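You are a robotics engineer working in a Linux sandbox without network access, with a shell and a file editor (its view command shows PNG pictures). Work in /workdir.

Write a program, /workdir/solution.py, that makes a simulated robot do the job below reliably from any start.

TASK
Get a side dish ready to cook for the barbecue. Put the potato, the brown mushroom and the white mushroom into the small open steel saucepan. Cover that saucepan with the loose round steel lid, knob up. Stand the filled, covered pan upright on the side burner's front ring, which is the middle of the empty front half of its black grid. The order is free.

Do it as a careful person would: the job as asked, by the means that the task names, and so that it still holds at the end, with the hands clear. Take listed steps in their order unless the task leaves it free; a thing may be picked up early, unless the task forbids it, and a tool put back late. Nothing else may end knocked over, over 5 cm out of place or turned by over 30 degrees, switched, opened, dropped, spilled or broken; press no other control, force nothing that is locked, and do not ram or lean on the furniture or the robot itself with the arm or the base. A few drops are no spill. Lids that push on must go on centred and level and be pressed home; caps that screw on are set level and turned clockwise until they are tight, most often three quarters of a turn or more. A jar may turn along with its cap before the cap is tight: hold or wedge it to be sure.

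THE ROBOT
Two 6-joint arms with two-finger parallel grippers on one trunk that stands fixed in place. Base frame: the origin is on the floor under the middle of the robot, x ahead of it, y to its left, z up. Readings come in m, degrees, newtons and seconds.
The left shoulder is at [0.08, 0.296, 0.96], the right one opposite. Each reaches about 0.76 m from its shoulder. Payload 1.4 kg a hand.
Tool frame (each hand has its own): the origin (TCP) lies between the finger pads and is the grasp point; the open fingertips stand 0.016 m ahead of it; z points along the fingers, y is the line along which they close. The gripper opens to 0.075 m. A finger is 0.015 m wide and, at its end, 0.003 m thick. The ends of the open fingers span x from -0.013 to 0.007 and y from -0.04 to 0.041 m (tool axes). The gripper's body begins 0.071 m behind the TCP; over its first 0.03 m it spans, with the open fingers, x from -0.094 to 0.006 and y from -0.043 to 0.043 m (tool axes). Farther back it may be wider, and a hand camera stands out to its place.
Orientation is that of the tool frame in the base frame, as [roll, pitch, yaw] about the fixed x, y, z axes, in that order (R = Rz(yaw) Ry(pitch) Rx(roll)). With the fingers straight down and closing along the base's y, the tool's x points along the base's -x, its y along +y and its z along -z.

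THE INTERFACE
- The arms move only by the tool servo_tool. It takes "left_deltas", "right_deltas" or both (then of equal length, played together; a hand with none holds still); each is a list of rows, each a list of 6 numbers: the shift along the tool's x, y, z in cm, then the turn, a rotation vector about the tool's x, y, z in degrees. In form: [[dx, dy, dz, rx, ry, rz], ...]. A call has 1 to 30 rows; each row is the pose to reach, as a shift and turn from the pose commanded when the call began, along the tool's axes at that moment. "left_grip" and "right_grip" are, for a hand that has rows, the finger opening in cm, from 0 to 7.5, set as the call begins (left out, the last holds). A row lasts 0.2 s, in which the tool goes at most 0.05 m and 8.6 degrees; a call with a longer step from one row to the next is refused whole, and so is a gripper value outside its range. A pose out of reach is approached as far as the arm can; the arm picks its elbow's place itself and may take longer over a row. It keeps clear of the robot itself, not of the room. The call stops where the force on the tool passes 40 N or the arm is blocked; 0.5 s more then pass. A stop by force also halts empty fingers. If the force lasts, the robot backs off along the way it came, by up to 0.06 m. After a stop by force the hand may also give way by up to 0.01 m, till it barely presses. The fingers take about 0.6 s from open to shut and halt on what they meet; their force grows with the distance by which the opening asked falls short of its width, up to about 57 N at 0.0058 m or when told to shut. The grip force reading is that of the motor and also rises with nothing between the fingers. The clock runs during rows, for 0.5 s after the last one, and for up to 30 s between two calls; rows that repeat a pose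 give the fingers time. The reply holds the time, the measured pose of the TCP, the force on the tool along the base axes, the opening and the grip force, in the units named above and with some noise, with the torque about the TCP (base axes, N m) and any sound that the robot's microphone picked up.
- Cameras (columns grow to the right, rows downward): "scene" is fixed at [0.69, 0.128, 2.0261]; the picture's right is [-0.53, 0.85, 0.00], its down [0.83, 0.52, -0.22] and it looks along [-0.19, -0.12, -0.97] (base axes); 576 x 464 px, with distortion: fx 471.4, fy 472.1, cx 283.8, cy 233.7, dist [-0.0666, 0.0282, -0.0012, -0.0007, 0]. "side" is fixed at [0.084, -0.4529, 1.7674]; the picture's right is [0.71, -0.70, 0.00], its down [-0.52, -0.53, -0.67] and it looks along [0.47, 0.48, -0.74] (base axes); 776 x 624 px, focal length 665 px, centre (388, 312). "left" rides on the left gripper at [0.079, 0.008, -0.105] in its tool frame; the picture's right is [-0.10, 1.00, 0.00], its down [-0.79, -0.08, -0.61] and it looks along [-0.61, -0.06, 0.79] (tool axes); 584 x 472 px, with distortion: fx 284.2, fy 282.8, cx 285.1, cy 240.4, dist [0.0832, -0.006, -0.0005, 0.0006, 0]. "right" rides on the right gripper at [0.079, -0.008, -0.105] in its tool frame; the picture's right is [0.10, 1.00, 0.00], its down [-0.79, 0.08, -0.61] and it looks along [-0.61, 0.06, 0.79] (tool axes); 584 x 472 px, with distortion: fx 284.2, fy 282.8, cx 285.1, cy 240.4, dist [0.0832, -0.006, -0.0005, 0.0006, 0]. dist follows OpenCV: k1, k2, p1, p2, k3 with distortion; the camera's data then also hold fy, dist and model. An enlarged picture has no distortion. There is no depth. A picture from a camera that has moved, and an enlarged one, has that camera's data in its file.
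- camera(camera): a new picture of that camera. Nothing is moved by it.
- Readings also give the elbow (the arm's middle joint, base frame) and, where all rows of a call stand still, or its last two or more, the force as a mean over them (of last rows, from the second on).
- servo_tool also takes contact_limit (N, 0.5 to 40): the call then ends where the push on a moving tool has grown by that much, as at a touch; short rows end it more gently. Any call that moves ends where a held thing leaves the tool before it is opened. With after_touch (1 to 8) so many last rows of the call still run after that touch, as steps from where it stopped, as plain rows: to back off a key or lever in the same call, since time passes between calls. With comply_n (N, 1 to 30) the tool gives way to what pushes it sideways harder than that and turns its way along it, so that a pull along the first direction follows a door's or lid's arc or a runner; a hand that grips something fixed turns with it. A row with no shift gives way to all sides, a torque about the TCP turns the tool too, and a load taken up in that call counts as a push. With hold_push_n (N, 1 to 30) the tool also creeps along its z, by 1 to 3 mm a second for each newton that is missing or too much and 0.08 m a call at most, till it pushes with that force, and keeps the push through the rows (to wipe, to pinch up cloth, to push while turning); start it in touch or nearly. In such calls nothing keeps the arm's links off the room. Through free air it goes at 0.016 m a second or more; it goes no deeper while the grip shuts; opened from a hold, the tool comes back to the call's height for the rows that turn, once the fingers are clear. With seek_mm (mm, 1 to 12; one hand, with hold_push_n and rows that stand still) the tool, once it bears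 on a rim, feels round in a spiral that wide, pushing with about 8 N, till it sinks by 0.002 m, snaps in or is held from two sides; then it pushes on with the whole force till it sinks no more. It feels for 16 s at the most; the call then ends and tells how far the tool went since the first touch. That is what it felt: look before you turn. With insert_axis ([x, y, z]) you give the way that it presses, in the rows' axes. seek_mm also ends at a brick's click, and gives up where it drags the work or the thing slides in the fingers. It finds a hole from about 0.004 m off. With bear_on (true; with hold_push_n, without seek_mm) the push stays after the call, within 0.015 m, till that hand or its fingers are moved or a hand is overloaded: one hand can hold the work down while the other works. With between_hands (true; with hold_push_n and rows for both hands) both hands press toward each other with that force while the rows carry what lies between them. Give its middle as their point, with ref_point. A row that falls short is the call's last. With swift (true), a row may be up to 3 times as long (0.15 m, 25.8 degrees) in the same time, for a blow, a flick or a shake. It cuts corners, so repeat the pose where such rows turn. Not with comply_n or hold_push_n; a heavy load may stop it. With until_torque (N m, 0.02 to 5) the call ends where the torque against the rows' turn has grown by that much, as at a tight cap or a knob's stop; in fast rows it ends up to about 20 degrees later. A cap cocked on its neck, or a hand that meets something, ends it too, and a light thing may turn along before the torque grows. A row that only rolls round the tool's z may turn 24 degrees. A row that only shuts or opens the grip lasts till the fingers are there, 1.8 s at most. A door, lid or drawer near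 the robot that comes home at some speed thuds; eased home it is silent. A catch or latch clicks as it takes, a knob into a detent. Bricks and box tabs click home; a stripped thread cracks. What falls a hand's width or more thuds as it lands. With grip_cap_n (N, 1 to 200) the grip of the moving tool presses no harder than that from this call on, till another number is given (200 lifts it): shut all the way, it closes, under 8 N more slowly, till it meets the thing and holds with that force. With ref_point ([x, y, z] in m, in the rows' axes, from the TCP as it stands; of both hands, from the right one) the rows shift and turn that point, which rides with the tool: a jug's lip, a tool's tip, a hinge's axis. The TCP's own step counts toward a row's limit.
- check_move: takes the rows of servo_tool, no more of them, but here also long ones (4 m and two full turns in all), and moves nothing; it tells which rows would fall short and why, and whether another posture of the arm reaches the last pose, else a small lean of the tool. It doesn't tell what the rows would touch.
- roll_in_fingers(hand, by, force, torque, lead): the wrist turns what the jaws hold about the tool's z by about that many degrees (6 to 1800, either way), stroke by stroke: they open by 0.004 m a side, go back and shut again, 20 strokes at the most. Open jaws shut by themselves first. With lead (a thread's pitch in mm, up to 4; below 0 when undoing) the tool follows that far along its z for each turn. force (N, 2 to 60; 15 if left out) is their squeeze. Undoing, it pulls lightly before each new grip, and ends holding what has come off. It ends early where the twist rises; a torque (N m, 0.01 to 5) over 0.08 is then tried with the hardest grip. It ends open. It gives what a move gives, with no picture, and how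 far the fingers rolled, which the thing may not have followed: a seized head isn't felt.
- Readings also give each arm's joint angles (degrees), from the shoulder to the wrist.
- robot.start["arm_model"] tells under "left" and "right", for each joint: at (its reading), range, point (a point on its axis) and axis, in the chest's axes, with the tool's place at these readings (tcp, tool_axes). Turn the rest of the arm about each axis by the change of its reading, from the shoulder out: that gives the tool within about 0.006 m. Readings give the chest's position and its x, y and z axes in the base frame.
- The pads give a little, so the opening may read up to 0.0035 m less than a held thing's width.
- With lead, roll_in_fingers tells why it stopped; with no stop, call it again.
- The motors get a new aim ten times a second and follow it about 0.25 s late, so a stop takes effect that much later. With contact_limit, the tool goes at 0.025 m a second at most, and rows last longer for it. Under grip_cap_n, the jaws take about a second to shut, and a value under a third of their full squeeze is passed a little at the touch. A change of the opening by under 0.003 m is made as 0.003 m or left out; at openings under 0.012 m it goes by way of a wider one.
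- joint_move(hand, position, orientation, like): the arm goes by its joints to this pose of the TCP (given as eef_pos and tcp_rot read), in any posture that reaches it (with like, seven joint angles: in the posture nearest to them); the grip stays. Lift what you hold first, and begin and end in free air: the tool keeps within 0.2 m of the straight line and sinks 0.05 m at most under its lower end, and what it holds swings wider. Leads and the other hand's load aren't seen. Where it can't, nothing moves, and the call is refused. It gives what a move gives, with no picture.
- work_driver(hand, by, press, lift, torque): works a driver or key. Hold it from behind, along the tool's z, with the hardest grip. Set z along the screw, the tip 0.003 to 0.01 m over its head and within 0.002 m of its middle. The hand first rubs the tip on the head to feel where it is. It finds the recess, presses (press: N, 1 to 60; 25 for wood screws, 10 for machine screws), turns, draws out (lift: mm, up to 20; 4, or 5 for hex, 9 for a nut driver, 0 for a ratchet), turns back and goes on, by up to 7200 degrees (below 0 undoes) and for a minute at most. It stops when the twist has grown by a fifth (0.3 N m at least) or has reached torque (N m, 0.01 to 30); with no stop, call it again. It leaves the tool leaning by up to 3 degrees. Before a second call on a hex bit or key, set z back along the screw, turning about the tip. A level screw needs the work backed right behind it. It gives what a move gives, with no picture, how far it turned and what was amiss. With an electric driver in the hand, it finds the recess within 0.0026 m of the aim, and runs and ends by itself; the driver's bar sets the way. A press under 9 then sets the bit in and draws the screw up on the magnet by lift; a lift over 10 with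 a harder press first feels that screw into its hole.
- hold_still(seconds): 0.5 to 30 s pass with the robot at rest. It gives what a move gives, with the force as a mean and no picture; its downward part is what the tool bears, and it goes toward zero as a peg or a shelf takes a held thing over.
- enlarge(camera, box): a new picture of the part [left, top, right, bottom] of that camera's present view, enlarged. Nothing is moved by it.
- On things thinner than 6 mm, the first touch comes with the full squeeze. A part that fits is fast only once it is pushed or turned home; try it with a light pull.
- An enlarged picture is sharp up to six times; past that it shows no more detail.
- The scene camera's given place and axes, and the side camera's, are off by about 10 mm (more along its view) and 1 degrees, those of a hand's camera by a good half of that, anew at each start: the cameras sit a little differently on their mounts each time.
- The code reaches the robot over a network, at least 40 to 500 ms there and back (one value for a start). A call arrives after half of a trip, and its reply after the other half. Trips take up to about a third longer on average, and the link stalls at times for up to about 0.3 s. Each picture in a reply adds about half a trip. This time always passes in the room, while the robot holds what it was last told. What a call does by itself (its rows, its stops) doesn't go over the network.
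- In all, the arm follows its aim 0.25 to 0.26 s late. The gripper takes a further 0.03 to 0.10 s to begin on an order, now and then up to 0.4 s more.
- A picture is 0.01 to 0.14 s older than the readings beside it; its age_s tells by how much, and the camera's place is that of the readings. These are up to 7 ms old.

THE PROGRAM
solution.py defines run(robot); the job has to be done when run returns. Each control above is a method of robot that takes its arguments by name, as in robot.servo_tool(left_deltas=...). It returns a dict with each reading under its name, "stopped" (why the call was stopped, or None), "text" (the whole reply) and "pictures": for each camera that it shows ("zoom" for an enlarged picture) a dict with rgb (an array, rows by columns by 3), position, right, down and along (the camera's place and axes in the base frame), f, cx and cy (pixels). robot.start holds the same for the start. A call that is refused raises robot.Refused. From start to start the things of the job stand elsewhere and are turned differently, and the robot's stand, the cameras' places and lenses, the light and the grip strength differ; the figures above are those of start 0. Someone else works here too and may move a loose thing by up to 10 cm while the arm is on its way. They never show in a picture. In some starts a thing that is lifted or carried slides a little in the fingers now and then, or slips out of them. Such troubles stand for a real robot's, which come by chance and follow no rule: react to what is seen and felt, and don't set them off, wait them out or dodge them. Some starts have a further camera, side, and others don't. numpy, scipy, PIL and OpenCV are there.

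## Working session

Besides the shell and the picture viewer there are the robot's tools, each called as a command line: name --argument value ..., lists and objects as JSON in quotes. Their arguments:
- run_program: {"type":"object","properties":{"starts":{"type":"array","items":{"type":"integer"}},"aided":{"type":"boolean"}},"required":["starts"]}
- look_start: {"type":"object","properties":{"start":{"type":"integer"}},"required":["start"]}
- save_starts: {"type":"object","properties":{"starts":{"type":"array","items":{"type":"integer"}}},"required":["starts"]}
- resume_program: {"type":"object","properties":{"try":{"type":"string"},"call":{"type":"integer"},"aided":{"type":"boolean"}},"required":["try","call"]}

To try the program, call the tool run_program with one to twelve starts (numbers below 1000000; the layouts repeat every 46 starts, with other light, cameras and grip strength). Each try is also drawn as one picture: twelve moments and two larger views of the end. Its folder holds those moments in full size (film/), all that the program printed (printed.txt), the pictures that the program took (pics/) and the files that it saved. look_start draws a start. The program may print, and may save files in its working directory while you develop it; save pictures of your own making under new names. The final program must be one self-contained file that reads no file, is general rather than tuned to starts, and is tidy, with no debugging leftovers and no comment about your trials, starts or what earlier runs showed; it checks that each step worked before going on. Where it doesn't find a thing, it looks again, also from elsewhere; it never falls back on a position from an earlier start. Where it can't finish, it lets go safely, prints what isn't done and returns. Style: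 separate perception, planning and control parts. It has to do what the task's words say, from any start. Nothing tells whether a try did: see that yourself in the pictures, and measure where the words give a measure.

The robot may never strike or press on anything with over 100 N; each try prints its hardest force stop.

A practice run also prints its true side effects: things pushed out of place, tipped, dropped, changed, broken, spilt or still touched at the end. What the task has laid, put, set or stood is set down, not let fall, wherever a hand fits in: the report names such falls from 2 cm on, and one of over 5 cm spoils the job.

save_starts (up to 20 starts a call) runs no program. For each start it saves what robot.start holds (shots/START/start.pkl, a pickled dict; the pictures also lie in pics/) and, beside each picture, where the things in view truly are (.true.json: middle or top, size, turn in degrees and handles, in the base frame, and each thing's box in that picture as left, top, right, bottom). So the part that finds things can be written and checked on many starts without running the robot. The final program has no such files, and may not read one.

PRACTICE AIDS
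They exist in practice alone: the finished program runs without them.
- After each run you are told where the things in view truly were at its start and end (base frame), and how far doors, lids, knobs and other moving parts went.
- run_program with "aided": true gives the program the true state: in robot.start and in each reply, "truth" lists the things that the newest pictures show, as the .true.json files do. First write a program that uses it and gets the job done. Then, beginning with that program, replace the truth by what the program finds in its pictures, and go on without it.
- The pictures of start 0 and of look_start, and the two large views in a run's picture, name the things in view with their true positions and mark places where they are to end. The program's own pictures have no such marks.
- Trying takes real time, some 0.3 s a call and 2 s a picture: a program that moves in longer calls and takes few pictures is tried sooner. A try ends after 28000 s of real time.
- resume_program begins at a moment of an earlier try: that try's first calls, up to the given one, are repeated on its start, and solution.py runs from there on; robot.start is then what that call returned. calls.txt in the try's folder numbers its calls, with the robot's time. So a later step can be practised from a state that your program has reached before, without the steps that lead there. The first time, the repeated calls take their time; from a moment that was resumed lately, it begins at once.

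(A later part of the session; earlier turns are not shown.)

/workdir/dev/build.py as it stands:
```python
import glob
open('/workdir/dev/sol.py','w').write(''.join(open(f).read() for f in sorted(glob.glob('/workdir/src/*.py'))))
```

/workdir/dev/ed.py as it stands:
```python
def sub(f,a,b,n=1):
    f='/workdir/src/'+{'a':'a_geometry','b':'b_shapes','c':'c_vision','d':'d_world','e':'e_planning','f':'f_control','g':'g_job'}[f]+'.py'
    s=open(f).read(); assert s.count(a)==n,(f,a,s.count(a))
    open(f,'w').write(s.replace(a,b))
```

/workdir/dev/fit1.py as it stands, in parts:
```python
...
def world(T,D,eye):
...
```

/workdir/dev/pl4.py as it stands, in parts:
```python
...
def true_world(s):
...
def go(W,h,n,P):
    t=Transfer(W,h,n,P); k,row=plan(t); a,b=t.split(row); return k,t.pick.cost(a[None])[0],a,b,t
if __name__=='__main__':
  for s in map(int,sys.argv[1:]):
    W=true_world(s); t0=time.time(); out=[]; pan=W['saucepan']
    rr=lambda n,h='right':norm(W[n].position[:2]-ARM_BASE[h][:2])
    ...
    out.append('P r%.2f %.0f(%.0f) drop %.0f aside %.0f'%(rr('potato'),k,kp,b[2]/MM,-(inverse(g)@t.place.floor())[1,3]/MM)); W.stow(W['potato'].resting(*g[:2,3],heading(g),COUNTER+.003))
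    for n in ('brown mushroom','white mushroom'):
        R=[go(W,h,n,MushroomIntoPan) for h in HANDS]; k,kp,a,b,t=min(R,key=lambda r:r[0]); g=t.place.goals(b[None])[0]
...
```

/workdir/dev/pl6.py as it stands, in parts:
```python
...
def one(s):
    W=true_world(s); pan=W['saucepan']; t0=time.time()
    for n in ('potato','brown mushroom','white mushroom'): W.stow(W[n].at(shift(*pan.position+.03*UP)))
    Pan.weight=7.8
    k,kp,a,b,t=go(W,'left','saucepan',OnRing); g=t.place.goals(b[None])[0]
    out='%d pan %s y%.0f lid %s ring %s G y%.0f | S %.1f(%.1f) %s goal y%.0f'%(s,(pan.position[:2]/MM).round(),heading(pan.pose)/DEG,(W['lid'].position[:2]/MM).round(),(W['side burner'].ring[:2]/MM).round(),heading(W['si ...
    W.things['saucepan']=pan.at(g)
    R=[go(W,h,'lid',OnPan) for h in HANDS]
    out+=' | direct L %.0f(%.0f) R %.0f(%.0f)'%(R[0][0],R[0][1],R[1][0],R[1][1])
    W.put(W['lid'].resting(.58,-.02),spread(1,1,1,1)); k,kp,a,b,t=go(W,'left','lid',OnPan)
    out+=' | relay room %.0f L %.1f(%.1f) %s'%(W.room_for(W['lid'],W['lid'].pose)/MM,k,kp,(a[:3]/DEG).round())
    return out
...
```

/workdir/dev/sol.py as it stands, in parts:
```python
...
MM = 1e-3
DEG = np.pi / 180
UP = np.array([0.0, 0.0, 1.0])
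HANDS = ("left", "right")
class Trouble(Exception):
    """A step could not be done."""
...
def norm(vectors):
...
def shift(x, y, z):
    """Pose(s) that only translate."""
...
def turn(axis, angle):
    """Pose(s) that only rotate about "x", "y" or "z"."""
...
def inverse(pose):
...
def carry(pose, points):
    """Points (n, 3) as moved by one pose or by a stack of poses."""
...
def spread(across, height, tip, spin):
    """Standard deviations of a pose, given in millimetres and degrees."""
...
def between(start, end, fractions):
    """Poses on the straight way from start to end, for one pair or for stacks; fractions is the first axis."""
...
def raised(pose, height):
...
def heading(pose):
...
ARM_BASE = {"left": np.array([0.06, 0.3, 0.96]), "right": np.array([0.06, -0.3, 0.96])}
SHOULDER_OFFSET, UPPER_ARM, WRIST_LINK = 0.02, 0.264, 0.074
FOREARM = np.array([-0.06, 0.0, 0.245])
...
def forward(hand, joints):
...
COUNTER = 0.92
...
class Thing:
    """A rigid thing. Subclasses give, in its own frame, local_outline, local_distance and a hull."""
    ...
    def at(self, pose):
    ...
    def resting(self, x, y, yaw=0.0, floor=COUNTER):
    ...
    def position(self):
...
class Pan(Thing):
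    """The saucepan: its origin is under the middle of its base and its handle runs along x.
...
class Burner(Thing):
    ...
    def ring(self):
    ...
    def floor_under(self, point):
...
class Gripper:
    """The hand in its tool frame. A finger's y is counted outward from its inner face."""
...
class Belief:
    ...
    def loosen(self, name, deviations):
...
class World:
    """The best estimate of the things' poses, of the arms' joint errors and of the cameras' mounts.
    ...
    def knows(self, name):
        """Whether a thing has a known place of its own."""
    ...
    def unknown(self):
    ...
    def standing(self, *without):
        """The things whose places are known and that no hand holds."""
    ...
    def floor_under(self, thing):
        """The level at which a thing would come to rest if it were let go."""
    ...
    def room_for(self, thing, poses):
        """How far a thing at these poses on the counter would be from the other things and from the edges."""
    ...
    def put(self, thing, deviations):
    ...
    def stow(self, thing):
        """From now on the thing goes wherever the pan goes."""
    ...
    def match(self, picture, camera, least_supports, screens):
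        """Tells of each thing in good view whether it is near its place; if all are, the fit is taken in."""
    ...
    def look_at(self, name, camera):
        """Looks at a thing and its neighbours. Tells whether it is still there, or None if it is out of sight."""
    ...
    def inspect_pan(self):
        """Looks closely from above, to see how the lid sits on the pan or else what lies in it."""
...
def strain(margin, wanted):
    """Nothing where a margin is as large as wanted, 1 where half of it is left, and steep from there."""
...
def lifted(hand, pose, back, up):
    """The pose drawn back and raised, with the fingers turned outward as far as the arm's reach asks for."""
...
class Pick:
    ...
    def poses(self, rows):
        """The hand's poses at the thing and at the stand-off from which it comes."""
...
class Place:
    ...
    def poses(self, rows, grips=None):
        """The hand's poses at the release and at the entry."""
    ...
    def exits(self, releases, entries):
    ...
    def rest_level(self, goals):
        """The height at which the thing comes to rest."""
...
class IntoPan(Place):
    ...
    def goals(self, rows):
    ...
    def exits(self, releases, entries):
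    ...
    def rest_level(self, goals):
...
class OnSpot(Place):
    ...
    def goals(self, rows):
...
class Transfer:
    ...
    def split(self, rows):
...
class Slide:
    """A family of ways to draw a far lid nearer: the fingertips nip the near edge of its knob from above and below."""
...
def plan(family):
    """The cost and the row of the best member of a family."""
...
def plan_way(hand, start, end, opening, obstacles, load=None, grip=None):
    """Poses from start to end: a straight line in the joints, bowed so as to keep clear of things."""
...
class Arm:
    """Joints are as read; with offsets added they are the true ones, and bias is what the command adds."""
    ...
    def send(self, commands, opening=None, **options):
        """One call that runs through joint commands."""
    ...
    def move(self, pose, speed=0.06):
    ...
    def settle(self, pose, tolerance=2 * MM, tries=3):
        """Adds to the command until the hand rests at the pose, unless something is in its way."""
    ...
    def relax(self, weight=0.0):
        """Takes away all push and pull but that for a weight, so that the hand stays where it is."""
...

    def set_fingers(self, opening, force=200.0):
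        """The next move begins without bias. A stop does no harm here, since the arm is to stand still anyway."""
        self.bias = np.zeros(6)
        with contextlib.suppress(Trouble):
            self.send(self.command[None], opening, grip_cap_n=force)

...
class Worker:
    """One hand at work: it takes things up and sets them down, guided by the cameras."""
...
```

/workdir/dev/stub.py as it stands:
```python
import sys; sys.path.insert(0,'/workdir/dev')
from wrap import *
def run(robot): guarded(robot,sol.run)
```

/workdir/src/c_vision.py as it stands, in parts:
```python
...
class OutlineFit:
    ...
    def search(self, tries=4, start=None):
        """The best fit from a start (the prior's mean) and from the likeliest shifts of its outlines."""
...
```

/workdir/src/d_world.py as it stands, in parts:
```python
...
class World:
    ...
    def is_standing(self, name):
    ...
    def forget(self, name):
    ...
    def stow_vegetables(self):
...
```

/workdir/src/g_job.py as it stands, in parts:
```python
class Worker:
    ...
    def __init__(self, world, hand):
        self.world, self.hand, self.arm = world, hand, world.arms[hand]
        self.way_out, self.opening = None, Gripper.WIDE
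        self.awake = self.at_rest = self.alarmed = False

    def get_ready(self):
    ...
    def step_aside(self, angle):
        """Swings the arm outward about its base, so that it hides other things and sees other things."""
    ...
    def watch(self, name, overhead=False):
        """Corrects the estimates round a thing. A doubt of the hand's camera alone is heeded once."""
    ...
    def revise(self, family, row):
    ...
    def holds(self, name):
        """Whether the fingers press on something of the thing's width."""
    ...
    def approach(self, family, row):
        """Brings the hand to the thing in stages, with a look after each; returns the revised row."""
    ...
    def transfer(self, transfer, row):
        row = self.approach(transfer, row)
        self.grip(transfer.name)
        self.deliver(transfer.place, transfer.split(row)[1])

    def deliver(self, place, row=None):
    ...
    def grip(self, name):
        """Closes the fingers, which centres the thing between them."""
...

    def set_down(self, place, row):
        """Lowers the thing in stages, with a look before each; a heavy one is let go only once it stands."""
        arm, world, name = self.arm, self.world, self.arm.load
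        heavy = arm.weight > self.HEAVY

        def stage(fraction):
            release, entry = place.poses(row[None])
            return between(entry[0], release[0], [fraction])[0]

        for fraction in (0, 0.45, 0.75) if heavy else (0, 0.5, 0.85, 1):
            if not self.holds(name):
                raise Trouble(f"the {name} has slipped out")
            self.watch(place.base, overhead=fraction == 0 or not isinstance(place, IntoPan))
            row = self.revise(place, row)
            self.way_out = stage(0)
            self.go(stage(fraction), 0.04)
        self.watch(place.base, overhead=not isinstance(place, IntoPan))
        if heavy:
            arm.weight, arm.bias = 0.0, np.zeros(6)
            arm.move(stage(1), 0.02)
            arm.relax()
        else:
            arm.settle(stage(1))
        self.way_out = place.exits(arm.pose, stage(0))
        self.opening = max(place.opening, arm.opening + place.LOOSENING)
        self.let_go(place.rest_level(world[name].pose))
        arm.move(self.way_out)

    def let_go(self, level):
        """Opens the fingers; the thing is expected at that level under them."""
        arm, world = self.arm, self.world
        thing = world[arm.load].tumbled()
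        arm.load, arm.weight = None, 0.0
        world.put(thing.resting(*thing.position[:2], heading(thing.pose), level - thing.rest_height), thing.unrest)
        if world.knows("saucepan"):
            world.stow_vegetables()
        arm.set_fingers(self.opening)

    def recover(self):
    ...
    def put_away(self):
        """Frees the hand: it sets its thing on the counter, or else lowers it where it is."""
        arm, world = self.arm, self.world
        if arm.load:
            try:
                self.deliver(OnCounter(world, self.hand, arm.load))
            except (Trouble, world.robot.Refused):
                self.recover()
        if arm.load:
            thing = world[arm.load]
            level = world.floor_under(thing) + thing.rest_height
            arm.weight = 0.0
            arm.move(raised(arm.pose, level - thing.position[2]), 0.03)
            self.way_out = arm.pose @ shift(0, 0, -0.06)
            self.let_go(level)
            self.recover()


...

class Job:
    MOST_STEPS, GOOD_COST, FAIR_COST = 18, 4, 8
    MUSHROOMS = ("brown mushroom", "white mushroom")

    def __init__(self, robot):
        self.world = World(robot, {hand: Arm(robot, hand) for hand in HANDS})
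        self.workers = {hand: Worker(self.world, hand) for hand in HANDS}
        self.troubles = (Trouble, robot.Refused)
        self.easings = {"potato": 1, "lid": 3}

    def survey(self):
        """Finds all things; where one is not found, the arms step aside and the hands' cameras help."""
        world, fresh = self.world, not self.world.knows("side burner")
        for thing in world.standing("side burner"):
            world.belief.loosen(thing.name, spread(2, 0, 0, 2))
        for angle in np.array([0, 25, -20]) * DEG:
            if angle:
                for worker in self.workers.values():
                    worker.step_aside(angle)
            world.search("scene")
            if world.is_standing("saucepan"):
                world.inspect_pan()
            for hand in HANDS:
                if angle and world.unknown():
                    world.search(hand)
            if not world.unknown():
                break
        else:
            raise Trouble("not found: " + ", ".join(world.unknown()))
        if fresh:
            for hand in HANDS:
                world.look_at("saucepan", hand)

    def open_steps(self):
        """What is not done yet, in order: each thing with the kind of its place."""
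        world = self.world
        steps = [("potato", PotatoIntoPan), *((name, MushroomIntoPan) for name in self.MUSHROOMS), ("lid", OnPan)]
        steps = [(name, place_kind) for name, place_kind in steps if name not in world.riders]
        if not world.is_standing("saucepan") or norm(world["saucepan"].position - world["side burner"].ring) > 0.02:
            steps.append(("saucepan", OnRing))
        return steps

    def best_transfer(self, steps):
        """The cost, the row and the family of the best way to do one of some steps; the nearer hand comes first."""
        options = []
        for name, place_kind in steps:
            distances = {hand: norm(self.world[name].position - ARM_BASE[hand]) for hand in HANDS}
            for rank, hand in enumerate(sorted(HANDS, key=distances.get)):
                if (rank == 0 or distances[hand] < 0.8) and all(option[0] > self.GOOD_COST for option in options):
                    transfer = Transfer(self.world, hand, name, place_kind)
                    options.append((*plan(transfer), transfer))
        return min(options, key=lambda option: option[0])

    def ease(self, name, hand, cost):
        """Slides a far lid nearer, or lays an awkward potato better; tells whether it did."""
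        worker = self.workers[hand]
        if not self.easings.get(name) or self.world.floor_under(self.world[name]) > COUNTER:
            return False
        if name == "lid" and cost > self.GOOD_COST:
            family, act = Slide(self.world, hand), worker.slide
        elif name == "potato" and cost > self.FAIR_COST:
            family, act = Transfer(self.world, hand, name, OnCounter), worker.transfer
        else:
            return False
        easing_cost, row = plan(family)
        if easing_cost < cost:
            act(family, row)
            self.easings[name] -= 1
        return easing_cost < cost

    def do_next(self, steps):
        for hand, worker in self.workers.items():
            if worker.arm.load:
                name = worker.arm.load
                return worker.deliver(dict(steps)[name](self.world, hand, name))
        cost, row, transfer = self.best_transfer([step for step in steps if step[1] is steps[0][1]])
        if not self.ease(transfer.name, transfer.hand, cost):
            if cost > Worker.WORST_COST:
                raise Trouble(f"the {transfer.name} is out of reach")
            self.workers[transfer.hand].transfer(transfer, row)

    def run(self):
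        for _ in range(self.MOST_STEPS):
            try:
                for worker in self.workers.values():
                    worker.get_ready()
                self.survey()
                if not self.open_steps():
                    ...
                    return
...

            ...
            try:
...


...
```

```bash
cd /workdir && cp -r src /tmp/src_before_relay && PYTHONPATH=dev python3 - <<'EOF'
from ed import sub
sub('b','''    """Centres (..., n, 3) and radii of balls that outline the forearm and the wrist."""
    frames = link_frames(hand, joints)
    parts = [carry(frames[2], np.linspace(0, 1, 6)[:, None] * UP * FOREARM[2] + [FOREARM[0], 0, 0]),
''','''    """Centres (..., n, 3) and radii of balls that outline the upper arm, the forearm and the wrist."""
    frames = link_frames(hand, joints)
    parts = [carry(frames[1], np.linspace(0.4, 1, 4)[:, None] * UP * UPPER_ARM),
             carry(frames[2], np.linspace(0, 1, 6)[:, None] * UP * FOREARM[2] + [FOREARM[0], 0, 0]),
''')
sub('a','''def link_frames(hand, joints):''','''def nearest_hand(point):
    return min(HANDS, key=lambda hand: norm(point - ARM_BASE[hand]))


def link_frames(hand, joints):''')
sub('e','''class Transfer:
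''','''class ForOtherHand(OnCounter):
    """On a free part of the counter from which the other hand can take the thing."""

    def goal_cost(self, goals):
        thing, spots = self.world[self.name], goals[:, :3, 3]
        farther = np.max([norm(spots - base) for base in ARM_BASE.values()], axis=0)
        return (np.maximum(farther - 0.56, 0) / 0.08) ** 2 + strain(self.world.room_for(thing, goals), 0.025)


class Transfer:
''')
EOF
python3 dev/build.py; cat > dev/pl7.py <<'EOF'
from pl4 import *
def one(s):
    W=true_world(s); pan=W['saucepan']; lid=W['lid']
    for n in ('potato','brown mushroom','white mushroom'): W.stow(W[n].at(shift(*pan.position+.03*UP)))
    Pan.weight=7.8; out=[]
    for h in (-195,-180,-165,-150,-105,-90,-75,-60):
        W.things['saucepan']=pan; W.put(lid,spread(1,1,1,1))
        t=Transfer(W,'left','saucepan',OnRing); t.low[8]=t.high[8]=h*DEG; ks,row=plan(t); a,b=t.split(row)
        if ks>12: out.append('%d S%.0f'%(h,ks)); continue
        W.things['saucepan']=pan.at(t.place.goals(b[None])[0])
        W.put(lid.resting(.62,-.33),spread(1,1,1,1))
        kr,kp,a2,b2,t=go(W,'right','lid',ForOtherHand); g=t.place.goals(b2[None])[0]; W.put(lid.at(g),spread(1,1,1,1))
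        kl,kp,a3,b3,t=go(W,'left','lid',OnPan)
        grasp,off=t.pick.poses(a3[None]); grip=inverse(grasp[0])@g
        w1=plan_way('left',forward('left',Worker.LOOKOUT),off[0],.05,W.standing())[0]
        w2=plan_way('left',lifted('left',grasp[0],.005,.035),t.place.poses(b3[None],grip)[1][0],.03,W.standing('lid'),lid,grip)[0]
        out.append('%d S%.1f(%d) R%.1f@%d,%d L%.1f w%.0f,%.0f'%(h,ks,a[2]/DEG,kr,g[0,3]/MM,g[1,3]/MM,kl,w1,w2))
    return '%d ring %s\n   '%(s,(W['side burner'].ring[:2]/MM).round())+'\n   '.join(out)
if __name__=='__main__':
    import multiprocessing as mp
    for o in mp.Pool(2).imap(one,map(int,sys.argv[1:])): print(o,flush=True)
EOF
OMP_NUM_THREADS=1 timeout 560 python3 dev/pl7.py 0 3 6 8 26 1 5 19
```

```text
0 ring [530. 300.]
   -195 S5.2(-106) R0.6@558,0 L0.6 w1,1
   -180 S0.3(-112) R0.6@558,0 L0.6 w1,1
   -165 S0.2(-113) R0.6@558,0 L0.6 w1,1
   -150 S0.3(-115) R0.6@557,0 L0.6 w1,1
   -105 S1.2(64) R0.6@558,0 L0.6 w1,1
   -90 S0.5(63) R0.7@558,-1 L1.5 w1,3
   -75 S0.6(62) R0.6@557,0 L0.6 w1,1
   -60 S0.8(62) R0.6@557,0 L0.6 w1,1
3 ring [601. 371.]
   -195 S0.8(-104) R2.1@642,0 L0.6 w1,1
   -180 S0.3(-112) R2.1@642,0 L0.6 w1,1
   -165 S0.1(-114) R2.1@641,0 L0.6 w1,1
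   -150 S0.2(-115) R2.1@641,0 L0.6 w1,1
   -105 S9.2(64) R2.1@642,0 L0.6 w1,1
   -90 S1.9(64) R2.1@642,0 L0.6 w1,1
   -75 S0.8(63) R2.1@642,0 L0.6 w1,1
   -60 S0.9(63) R2.1@642,0 L0.6 w1,1
6 ring [495. 336.]
   -195 S8.0(-101) R0.6@532,0 L0.6 w1,1
   -180 S1.0(-111) R0.6@532,0 L0.6 w1,1
   -165 S0.2(-113) R0.6@533,0 L0.6 w1,1
   -150 S0.2(-114) R0.6@532,0 L0.6 w1,1
   -105 S1.2(64) R0.6@532,0 L0.6 w1,1
   -90 S0.5(63) R0.6@532,0 L0.6 w1,2
   -75 S0.6(62) R0.6@532,0 L0.6 w1,1
   -60 S0.8(62) R0.6@532,0 L0.6 w1,1
8 ring [565. 265.]
   -195 S23
   -180 S13
   -165 S3.1(-113) R1.1@587,-20 L0.6 w1,1
   -150 S1.5(-114) R1.1@587,-20 L0.6 w1,1
   -105 S1.4(64) R1.1@587,-20 L1.3 w1,2
   -90 S0.6(63) R1.2@588,-26 L5.5 w1,2
   -75 S0.6(62) R1.1@587,-20 L0.6 w1,1
   -60 S0.8(62) R1.1@587,-20 L0.6 w1,1
26 ring [565. 477.]
   -195 S5.7(-99) R1.8@630,0 L0.6 w1,1
   -180 S0.3(-105) R1.8@631,0 L0.6 w1,1
   -165 S0.1(-112) R1.8@631,0 L0.6 w1,1
   -150 S0.0(-114) R1.8@631,0 L0.6 w1,1
   -105 S9.2(-110) R1.8@631,0 L0.6 w1,1
   -90 S5.6(64) R1.8@631,0 L0.6 w1,1
   -75 S1.4(64) R1.8@631,0 L0.6 w1,1
   -60 S0.9(63) R1.8@631,0 L0.6 w1,1
1 ring [786. 187.]
   -195 S3.7(111) R1.5@594,-39 L76.6 w1,1
   -180 S2.9(-113) R1.5@596,-36 L72.0 w1,2
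   -165 S5.6(-115) R1.5@596,-36 L71.1 w1,2
   -150 S24
   -105 S33
   -90 S46
   -75 S284
   -60 S647
5 ring [565. 406.]
   -195 S1.3(-103) R1.4@615,0 L0.6 w1,1
   -180 S0.5(-105) R1.4@615,0 L0.6 w1,1
   -165 S0.0(-113) R1.4@615,0 L0.6 w1,1
   -150 S0.1(-115) R1.4@615,0 L0.6 w1,1
   -105 S10.3(64) R1.4@615,0 L0.6 w1,1
   -90 S1.9(64) R1.4@615,0 L0.6 w1,1
   -75 S0.8(63) R1.4@615,0 L0.6 w1,1
   -60 S0.9(63) R1.4@615,0 L0.6 w1,1
19 ring [601. 300.]
   -195 S10.4(-107) R1.7@626,0 L0.6 w1,1
   -180 S4.0(-112) R1.7@626,0 L0.6 w1,1
   -165 S0.7(-111) R1.7@626,0 L0.6 w1,1
   -150 S0.5(-115) R1.7@626,0 L0.6 w1,1
   -105 S3.7(64) R1.7@626,0 L0.9 w1,4
   -90 S0.9(64) R1.7@626,0 L2.7 w1,1
   -75 S0.7(63) R1.7@626,0 L0.6 w1,1
   -60 S0.8(62) R1.7@626,0 L0.6 w1,1
```

```bash
cd /workdir && ls runs | tail -60 | tr '\n' ' '; grep -v -E "replan|way |fingers|settle" runs/057_start58/dbg.txt | head -70
```

```text
037_start1 038_start1 039_start1 040_start1 041_start1 042_start1 043_start1 044_start1 045_start1 046_start0 047_start1 048_start1 049_start1 049_start22 049_start23 049_start35 050_start1 051_start1 052_start1 053_start1 054_start11 054_start13 054_start2 054_start25 054_start26 054_start32 054_start34 054_start6 055_start11 055_start13 055_start14 055_start19 055_start25 055_start26 055_start3 055_start5 056_start0 056_start10 056_start4 056_start7 056_start8 056_start9 057_start58 057_start61 057_start62 057_start63 057_start64 057_start66 057_start67 057_start70 057_start73 057_start74 057_start75 057_start76 058_start67 059_start67 060_start67 061_start67 062_start67 063_start67 8    cand G 0.93 711,362,948 y12
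8    cand G 0.92 666,352,948 y11
8    cand S 0.58 621,-308,920 y153
8    cand S 0.52 493,-51,920 y-174
8    cand S 0.38 558,216,948 y112
8    cand L 0.79 641,-350,920 y0
8    cand L 0.58 505,-72,920 y0
8    cand L 0.34 521,-31,920 y0
8    cand P 0.89 516,-191,946 y124
8    cand P 0.39 467,78,946 y58
8    cand P 0.41 466,42,946 y119
8    cand B 0.97 454,60,946 y0
8    cand B 0.46 531,-210,946 y0
8    cand B 0.42 504,-172,946 y0
8    cand W 0.89 533,76,946 y0
8    cand W 0.39 591,-321,946 y0
8   look s G92/160(4,2,-14) L79/86(2,-4,-9) P88/48(1,-3,-10) B95/48(1,-2,-12) W89/48(2,-1,-12) 
13   look s G92/160(0,0,-1) L80/86(0,0,1) P89/48(0,0,0) B95/48(0,0,0) W89/48(0,0,0) 
13    cand S 0.53 491,-45,920 y-174
13    cand S 0.42 446,90,920 y103
13    cand S 0.44 560,223,948 y107
13   look s G92/160(0,0,0) S17/104(0,0,0) L80/86(0,0,0) P90/48(0,0,0) B96/48(0,0,0) W89/48(0,0,0) WEAK S
13   look s G92/147(0,0,-1) L80/86(0,0,0) P89/48(0,0,0) W90/29(0,0,0) 
13   look s S42/104(0,0,0) WEAK S
13   look s S42/104(-1,1,0) 
14   look s G75/37(0,0,0) S32/84(0,0,0) W90/30(0,0,0) WEAK S
14   look s G75/37(0,0,0) W89/29(1,0,0) 
14   look s S32/84(0,0,0) WEAK S
14   look s S32/84(0,0,0) WEAK S
15   look l S29/68(0,0,0) WEAK S
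15   look l S34/72(0,0,0) WEAK S
15   look l S29/68(0,0,0) WEAK S
16 SURVEY est  pan 447,92,920 y103 | L 195,-435,0 | P 69,-275,27 | B 7,-22,26 | W 87,-6,26 | ring 55,230,28
16 SURVEY true pan 497,-28,920 y-167 | M -44,110,22 top44 t0 | M 34,128,22 top44 t0 | P 24,-141,26 top53 t0 | L 150,-294,19 top39 t0 | ring -4,361,28
16 PLAN l P PotatoIntoPan 6
16   row -51,53,-6 -2,7 [ 0.77  0.05  0.11  0.01  0.02  0.02 -2.44 -0.04 -0.46  0.01  0.28]
20   look l P3/48(0,0,0) WEAK P
20   look l P3/48(0,0,0) WEAK P
20   look l P3/48(0,0,0) WEAK P
21   look s P64/33(1,-1,1) 
22 STOP stopped in row 8 (left hand): the force on the tool passed its limit at 40 N (the readings are from after the 
23 Trouble: the left arm was stopped.
23 RECOVER
29   look s G93/147(0,0,0) S37/104(0,0,0) L79/85(0,0,0) P79/48(0,0,0) W93/27(0,0,0) WEAK S
29   look s G93/147(0,0,-1) L79/85(0,0,0) P78/48(-1,0,0) W92/29(-1,0,-1) 
29   look s S40/104(0,0,0) WEAK S
29   look s S37/104(1,1,0) 
30   look s G75/37(0,0,0) S20/83(0,0,0) W91/27(0,0,0) WEAK S
30   look s G75/37(0,0,0) W91/28(1,0,0) 
30   look s S27/84(0,0,0) WEAK S
30   look s S20/83(0,0,0) WEAK S
30 SURVEY est  pan 448,94,920 y105 | L 193,-435,0 | P 68,-276,27 | B 8,-22,26 | W 85,-7,26 | ring 54,230,28
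30 SURVEY true pan 501,-33,920 y-171 | M -48,115,22 top44 t0 | M 30,133,22 top44 t0 | P 20,-136,26 top53 t0 | L 146,-289,19 top39 t0 | ring -8,366,28
30 PLAN l P PotatoIntoPan 8
30   row -58,53,-8 -1,8 [ 0.8  -0.41  0.05  0.    0.02  0.02 -2.24 -0.1  -0.45  0.01  0.43]
34   look l P2/48(0,0,0) WEAK P
34   look l P2/48(0,0,0) WEAK P
34   look l P2/48(0,0,0) WEAK P
35   look s P83/25(1,-1,0) 
38 Trouble: the left hand has met something.
38 RECOVER
44   look s G92/148(0,0,0) S38/104(0,0,0) L79/85(0,0,0) P63/48(0,0,0) W92/27(0,0,0) WEAK S
44   look s G92/147(0,0,0) L79/85(0,0,0) P63/48(-1,0,0) W92/27(-1,0,0) 
44   look s S38/104(0,0,0) WEAK S
44   look s S38/104(1,0,0) 
45   look s G75/38(0,0,0) S21/84(0,0,0) W91/27(0,0,0) WEAK S
45   look s G75/38(0,0,0) W91/27(1,0,0) 
45   look s S33/91(0,0,0) WEAK S
45   look s S21/84(0,0,0) WEAK S
45 SURVEY est  pan 449,95,920 y105 | L 192,-435,0 | P 67,-277,27 | B 8,-23,26 | W 84,-7,26 | ring 53,230,28
```

```bash
cd /workdir && cat > dev/supports.py <<'EOF'
"""Distribution of the last fit's support per picture, by camera kind and thing."""
import sys,re,glob,collections,numpy as np,pickle
D=collections.defaultdict(list)
for r in sys.argv[1:]:
    if r.endswith('58'): continue
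    try: lines=open(r+'/dbg.txt').read().split('\n')
    except Exception: continue
    calls=open(r+'/calls.txt').read().split('\n') if False else None
    last={}
    for l in lines:
        m=re.match(r'(\d+)\s+look (\w) (.*)',l)
        if m:
            for t,s,c in re.findall(r'([GSLPBW])(\d+)/(\d+)\(',m.group(3)):
                if int(c)>=20: k=(int(m.group(1)),m.group(2)=='s',t); last[k]=max(last.get(k,0),int(s))
    for (n,cam,t),s in last.items(): D[cam,t].append((s,r[5:],n))
for k in sorted(D):
    v=np.array([x[0] for x in D[k]]); print('scene' if k[0] else 'hand ',k[1],len(v),np.percentile(v,[0,1,3,10,50]).round(),'<35: %.1f%% <55: %.1f%%'%(100*(v<35).mean(),100*(v<55).mean()))
EOF
python3 dev/supports.py runs/05[4-7]_*
```

```text
hand  B 288 [ 0. 23. 38. 46. 64.] <35: 2.4% <55: 23.3%
hand  L 405 [21. 38. 49. 57. 77.] <35: 0.7% <55: 6.4%
hand  P 234 [ 0. 38. 46. 52. 76.] <35: 0.4% <55: 13.7%
hand  S 831 [24. 41. 50. 58. 72.] <35: 0.5% <55: 5.3%
hand  W 318 [29. 37. 45. 56. 77.] <35: 0.9% <55: 9.7%
scene B 230 [68. 71. 76. 89. 95.] <35: 0.0% <55: 0.0%
scene G 524 [58. 60. 62. 67. 79.] <35: 0.0% <55: 0.0%
scene L 488 [ 8. 58. 71. 75. 87.] <35: 0.4% <55: 0.6%
scene P 124 [ 0. 57. 63. 71. 83.] <35: 0.8% <55: 0.8%
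scene S 886 [32. 35. 43. 61. 76.] <35: 0.8% <55: 4.6%
scene W 288 [76. 78. 80. 88. 95.] <35: 0.0% <55: 0.0%
```

```bash
cd /workdir && cat >> dev/supports.py <<'EOF'
for k,lim in (((True,'S'),55),((False,'S'),42),((False,'B'),35),((False,'W'),35),((False,'P'),35),((False,'L'),35)):
    G=collections.defaultdict(list)
    for s,r,n in D[k]:
        if s<lim: G[r].append('%d:%d'%(n,s))
    print(k,dict(G))
EOF
python3 dev/supports.py runs/05[4-7]_* | tail -6
```

```text
(True, 'S') {'054_start25': ['62:48'], '054_start26': ['99:54', '256:54'], '054_start34': ['71:53'], '054_start6': ['9:53', '15:54', '49:48', '104:45', '157:51'], '057_start67': ['245:33', '250:39', '256:35', '258:39', '263:34', '270:37', '272:36', '277:34', '283:37', '285:36', '292:32', '294:38', '301:37', '303:42', '310:33', '312:34', '319:39', '321:41', '328:37', '330:42', '336:38', '338:36', '345:35', '347:35', '354:36', '356:35', '361:33'], '057_start70': ['229:49', '234:44', '255:53', '306:50', '307:49']}
(False, 'S') {'054_start11': ['99:35', '157:24'], '054_start25': ['50:28'], '054_start32': ['56:41'], '055_start19': ['15:32'], '057_start61': ['37:40'], '057_start62': ['110:35', '114:33', '116:41']}
(False, 'B') {'054_start11': ['72:24', '78:20'], '054_start25': ['50:0'], '055_start19': ['12:30'], '055_start3': ['12:30'], '057_start61': ['12:33'], '057_start64': ['136:0']}
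(False, 'W') {'054_start6': ['10:29'], '055_start25': ['11:30'], '057_start70': ['37:29']}
(False, 'P') {'054_start25': ['50:0']}
(False, 'L') {'055_start5': ['30:21', '35:22'], '057_start61': ['146:33']}
```

```bash
cd /workdir && PYTHONPATH=dev python3 - <<'EOF'
from ed import sub
sub('a','''class Trouble(Exception):
    """A step could not be done."""
''','''class Trouble(Exception):
    """A step could not be done."""


class Contact(Trouble):
    """An arm has met something."""
''')
sub('b','''    Once the lid is on it, the two count as one thing; the weight is that of the filled and covered pan.
''','''    Once the lid is on it, the two count as one thing.
''')
sub('b','''    weight, weight_point, creep = 9.6, np.array([10, 0, 50]) * MM, Thing.creep * [1, 1, 1, 1, 2, 1]
''','''    FILLED_WEIGHT, weight_point, creep = 7.8, np.array([11, 0, 45]) * MM, Thing.creep * [1, 1, 1, 1, 2, 1]
''')
sub('b','''    lid = None

    def grip_points(self, along):
        return resampled''','''    lid = None

    @property
    def weight(self):
        return self.FILLED_WEIGHT + (self.lid.weight if self.lid else 0)

    def grip_points(self, along):
        return resampled''')
sub('e','''heading(self.world[self.name].pose)) / (120 * DEG)) ** 2
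''','''heading(self.world[self.name].pose)) / self.EASY_TURN) ** 2
''')
sub('e','''    """Level on a spot, and turned as little as the arm allows."""
''','''    """Level on a spot, and turned as little as the arm allows."""
    EASY_TURN = 120 * DEG
''')
sub('e','''    words, LOOSENING = "on the front ring", 32 * MM
''','''    words, LOOSENING, EASY_TURN = "on the front ring", 32 * MM, 50 * DEG
''')
sub('f','''            raise Trouble(f"the {self.hand} arm was stopped")''','''            raise Contact(f"the {self.hand} arm was stopped")''')
sub('f','''                raise Trouble(f"the {self.hand} hand has met something")''','''                raise Contact(f"the {self.hand} hand has met something")''')
sub('f','''        with contextlib.suppress(Trouble):
            self.send(self.command[None], opening, grip_cap_n=force)
''','''        with contextlib.suppress(Contact):
            self.send(self.command[None], opening, grip_cap_n=force)

    def open_fingers(self, opening):
        """Gives the order again where a stop has halted the fingers."""
        enough = min(self.opening, opening - 5 * MM) + 2 * MM
        for _ in range(3):
            self.set_fingers(opening)
            if self.opening > enough:
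                break
''')
# world: doubts
sub('d','''    LEAST_SEEN, LEAST_SUPPORT, FOUND_SUPPORT = 20, 0.35, 0.55
''','''    LEAST_SEEN, FOUND_SUPPORT = 20, 0.55
    LEAST_SUPPORT = {"scene": 0.40, "left": 0.35, "right": 0.35}
''')
sub('d','''{name: self.LEAST_SUPPORT}, screens)''','''{name: self.LEAST_SUPPORT[camera]}, screens)''')
sub('d','''if name in sought else self.LEAST_SUPPORT for name in names}''','''if name in sought else self.LEAST_SUPPORT[camera] for name in names}''')
sub('d','''        self.mounts, self.last_joints, self.riders = {}, {}, {}
''','''        self.mounts, self.last_joints, self.riders, self.refuted = {}, {}, {}, []
''')
sub('d','''    def stow(self, thing):
''','''    def refute(self, name):
        """Forgets a thing's place, and holds it against finding the thing there again."""
        self.refuted.append(self[name])
        self.forget(name)

    def stow(self, thing):
''')
sub('d','''            return merit - 0.15 * (floor > COUNTER), place
''','''            refuted = any(old.name == place.name and norm(old.position - place.position) < 0.03 for old in self.refuted)
            return merit - 0.15 * (floor > COUNTER) - 0.1 * refuted, place
''')
sub('d','''                if not there and name != "side burner" and self.is_standing(name):
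                    self.forget(name)
''','''                if there is False and name != "side burner" and self.is_standing(name):
                    self.refute(name)
''')
sub('d','''        self.stow_vegetables()
''','''        self.stow_vegetables()
        if verdicts.get("saucepan") is False:
            self.refute("saucepan")
''')
EOF
grep -n "not there" src/d_world.py; sed -n '/def correct/,/return verdicts/p' src/d_world.py
```

```text
    def correct(self, picture, camera, names, sought):
        """Corrects the estimates by a picture and gives the verdicts; more is asked of sought things."""
        for hand, arm in self.arms.items():
            travel = np.abs(arm.joints - self.last_joints.get(hand, 0)).max()
            self.last_joints[hand] = arm.joints
            self.belief.loosen(hand, self.JOINT_PLAY * np.clip(travel / (15 * DEG), 0.4 * (hand == camera), 1.3))
            if arm.load:
                self.belief.loosen(arm.load, self[arm.load].creep)
        names = [name for name in names if self.knows(name) and picture.shows(picture.outline(self[name])[0]).any()]
        for name in names:
            self.belief.loosen(name, spread(0.5, 0, 0, 0.2))
        asked = {name: self.FOUND_SUPPORT if name in sought else self.LEAST_SUPPORT[camera] for name in names}
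        verdicts = {}
        while asked and not all((verdicts := self.match(picture, camera, asked, names)).values()):
            asked = {name: support for name, support in asked.items() if verdicts.get(name, True)}
        for name in names:
            if name not in asked:
                verdicts[name] = name in sought and self.seek(picture, camera, name, names)
        return verdicts
```

```bash
cd /workdir && PYTHONPATH=dev python3 - <<'EOF'
from ed import sub
sub('d','''if there is False and name''','''if not there and name''')
s=open('src/g_job.py').read()
a=s.index('    def set_down(self, place, row):'); b=s.index('    def let_go(self, level):')
s=s[:a]+'''    def set_down(self, place, row):
        """Lowers the thing in stages, with a look before each; a heavy one is let go only once it stands."""
        arm, world, name = self.arm, self.world, self.arm.load
        heavy = arm.weight > self.HEAVY

        def stage(fraction):
            release, entry = place.poses(row[None])
            return between(entry[0], release[0], [fraction])[0]

        with contextlib.suppress(*[Contact] * heavy):
            for fraction in (0, 0.45, 0.75) if heavy else (0, 0.5, 0.85, 1):
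                if not self.holds(name):
                    raise Trouble(f"the {name} has slipped out")
                self.watch(place.base, overhead=fraction == 0 or not isinstance(place, IntoPan))
                row = self.revise(place, row)
                self.way_out = stage(0)
                self.go(stage(fraction), 0.04)
        self.watch(place.base, overhead=not isinstance(place, IntoPan))
        if heavy:
            arm.lower_weight(stage(1))
        else:
            arm.settle(stage(1))
        self.way_out = place.exits(arm.pose, stage(0))
        self.opening = max(place.opening, arm.opening + place.LOOSENING)
        self.let_go(place.rest_level(world[name].pose))
        arm.move(self.way_out)

'''+s[b:]
open('src/g_job.py','w').write(s)
sub('f','''    def set_fingers(self, opening''','''    def lower_weight(self, pose):
        """Goes down to a pose, or as far as the load lets it, and leaves the weight to what is under it."""
        self.weight, self.bias = 0.0, np.zeros(6)
        with contextlib.suppress(Contact):
            self.move(pose, 0.02)
            self.relax()

    def set_fingers(self, opening''')
sub('g','''            world.stow_vegetables()
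        arm.set_fingers(self.opening)
''','''            world.stow_vegetables()
        arm.open_fingers(self.opening)
''')
sub('g','''            arm.relax()
            arm.set_fingers(self.opening)
''','''            arm.relax()
            arm.open_fingers(self.opening)
''')
sub('g','''            arm.weight = 0.0
            arm.move(raised(arm.pose, level - thing.position[2]), 0.03)
            self.way_out = arm.pose @ shift(0, 0, -0.06)
''','''            arm.lower_weight(raised(arm.pose, level - thing.position[2]))
            self.way_out = arm.pose @ shift(0, 0, -0.06)
''')
s=open('src/g_job.py').read()
a=s.index('class Job:'); 
s=s[:a]+'''class Job:
    MOST_STEPS, MOST_FAILURES = 26, 6
    GOOD_COST, FAIR_COST, POOR_COST = 4, 8, 30
    LID_REACH = 0.62

    def __init__(self, robot):
        self.world = World(robot, {hand: Arm(robot, hand) for hand in HANDS})
        self.workers = {hand: Worker(self.world, hand) for hand in HANDS}
        self.troubles = (Trouble, robot.Refused)
        self.easings = {"potato": 1, "lid": 4}

    def survey(self):
        """Finds all things; where one is not found, the arms step aside and the hands' cameras help."""
        world, fresh = self.world, not self.world.knows("saucepan")
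        for thing in world.standing("side burner"):
            world.belief.loosen(thing.name, spread(2, 0, 0, 2))
        for angle in np.array([0, 25, -20]) * DEG:
            if angle:
                for worker in self.workers.values():
                    worker.step_aside(angle)
            world.search("scene")
            if world.is_standing("saucepan"):
                world.inspect_pan()
            for hand in HANDS:
                if angle and world.unknown():
                    world.search(hand)
            if not world.unknown():
                break
        else:
            raise Trouble("not found: " + ", ".join(world.unknown()))
        verdicts = [world.look_at("saucepan", hand) for hand in HANDS if fresh]
        if False in verdicts and True not in verdicts and not world.refuted:
            world.refute("saucepan")
            raise Trouble("the hands' cameras do not see the saucepan")

    def open_steps(self):
        """What is not done yet, in order: each thing with the kind of its place.

        The pan travels without its loose lid, unless the ring is too far for the lid to be laid on there.
        """
        world = self.world
        steps = [("potato", PotatoIntoPan), ("brown mushroom", MushroomIntoPan), ("white mushroom", MushroomIntoPan),
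                 ("saucepan", OnRing), ("lid", OnPan)]
        done = list(world.riders)
        if world.knows("side burner"):
            ring = world["side burner"].ring
            if norm(ring - ARM_BASE[nearest_hand(ring)]) > self.LID_REACH:
                steps[-2:] = steps[-1], steps[-2]
            if world.is_standing("saucepan") and norm(world["saucepan"].position - ring) < 0.02:
                done.append("saucepan")
        return [(name, place_kind) for name, place_kind in steps if name not in done]

    def best_transfer(self, steps):
        """The cost, the row and the family of the best way to do one of some steps; the nearer hand comes first.

        What no hand can take all the way to the pan is laid down for the hand that is nearer to the pan.
        """
        world, options = self.world, []

        def consider(hand, name, place_kind, bearable_cost):
            if all(option[0] > bearable_cost for option in options):
                transfer = Transfer(world, hand, name, place_kind)
                options.append((*plan(transfer), transfer))

        for name, place_kind in steps:
            distances = {hand: norm(world[name].position - ARM_BASE[hand]) for hand in HANDS}
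            for rank, hand in enumerate(sorted(HANDS, key=distances.get)):
                if rank == 0 or distances[hand] < 0.8:
                    consider(hand, name, place_kind, self.GOOD_COST)
        for name, _ in steps:
            giver = nearest_hand(world[name].position)
            if giver != nearest_hand(world["saucepan"].position):
                consider(giver, name, ForOtherHand, self.POOR_COST)
        return min(options, key=lambda option: option[0])

    def ease(self, name, hand, cost):
        """Slides a far lid nearer, or lays an awkward potato better; tells whether it did."""
        worker = self.workers[hand]
        if not self.easings.get(name) or self.world.floor_under(self.world[name]) > COUNTER:
            return False
        if name == "lid" and cost > self.GOOD_COST:
            family, act = Slide(self.world, hand), worker.slide
        elif name == "potato" and cost > self.FAIR_COST:
            family, act = Transfer(self.world, hand, name, OnCounter), worker.transfer
        else:
            return False
        easing_cost, row = plan(family)
        if easing_cost < cost:
            act(family, row)
            self.easings[name] -= 1
        return easing_cost < cost

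    def do_next(self, steps):
        for hand, worker in self.workers.items():
            name = worker.arm.load
            if name:
                return worker.deliver(worker.place_kind(self.world, hand, name))
        cost, row, transfer = self.best_transfer([step for step in steps if step[1] is steps[0][1]])
        if not self.ease(transfer.name, transfer.hand, cost):
            if cost > Worker.WORST_COST:
                raise Trouble(f"the {transfer.name} is out of reach")
            self.workers[transfer.hand].transfer(transfer, row)

    def run(self):
        failures = 0
        for _ in range(self.MOST_STEPS):
            try:
                for worker in self.workers.values():
                    worker.get_ready()
                self.survey()
                if not self.open_steps():
                    print("Done: the filled and covered saucepan stands on the front ring.")
                    return
                self.do_next(self.open_steps())
                failures = 0
            except self.troubles as trouble:
                print(f"Trouble: {trouble}.")
                failures += 1
            if failures == self.MOST_FAILURES:
                break
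        self.give_up()

    def give_up(self):
        for worker in self.workers.values():
            for action in (worker.get_ready, worker.put_away):
                try:
                    action()
                except self.troubles as trouble:
                    print(f"Trouble: {trouble}.")
        for name, place_kind in self.open_steps():
            print(f"Not done: the {name} is not {place_kind.words}.")


def run(robot):
    Job(robot).run()
'''
open('src/g_job.py','w').write(s)
sub('g','''        self.way_out, self.opening = None, Gripper.WIDE
''','''        self.way_out, self.opening, self.place_kind = None, Gripper.WIDE, None
''')
sub('g','''        row = self.approach(transfer, row)
        self.grip(transfer.name)
''','''        row, self.place_kind = self.approach(transfer, row), type(transfer.place)
        self.grip(transfer.name)
''')
EOF
python3 dev/build.py; cp dev/stub.py solution.py; cat > /tmp/r.py <<'EOF'
import sys; sys.path.insert(0,'/workdir/dev')
from pl4 import *
W=true_world(0); pan=W['saucepan']; W.put(W['lid'].resting(.56,0),spread(1,1,1,1))
for r in (.56,.6,.62,.64,.66,.68):
    W.things['saucepan']=pan.at(shift(.06+r,.3,.948)@turn('z',-160*DEG)); W.things['side burner']=W['side burner'].at(shift(.06+r+.17,.3,.948))
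    k,kp,a,b,t=go(W,'left','lid',OnPan); print(r,round(k,1),round(kp,1),(a[:3]/DEG).round())
EOF
python3 /tmp/r.py
```

```text
0.56 0.6 0.6 [-1. 54.  0.]
0.6 0.6 0.6 [-1. 55. -0.]
0.62 1.1 0.8 [-0. 56. -0.]
0.64 2.7 2.1 [ 3. 59. -3.]
0.66 7.6 6.6 [-5. 63. 13.]
0.68 20.7 18.9 [-5. 67. 16.]
```

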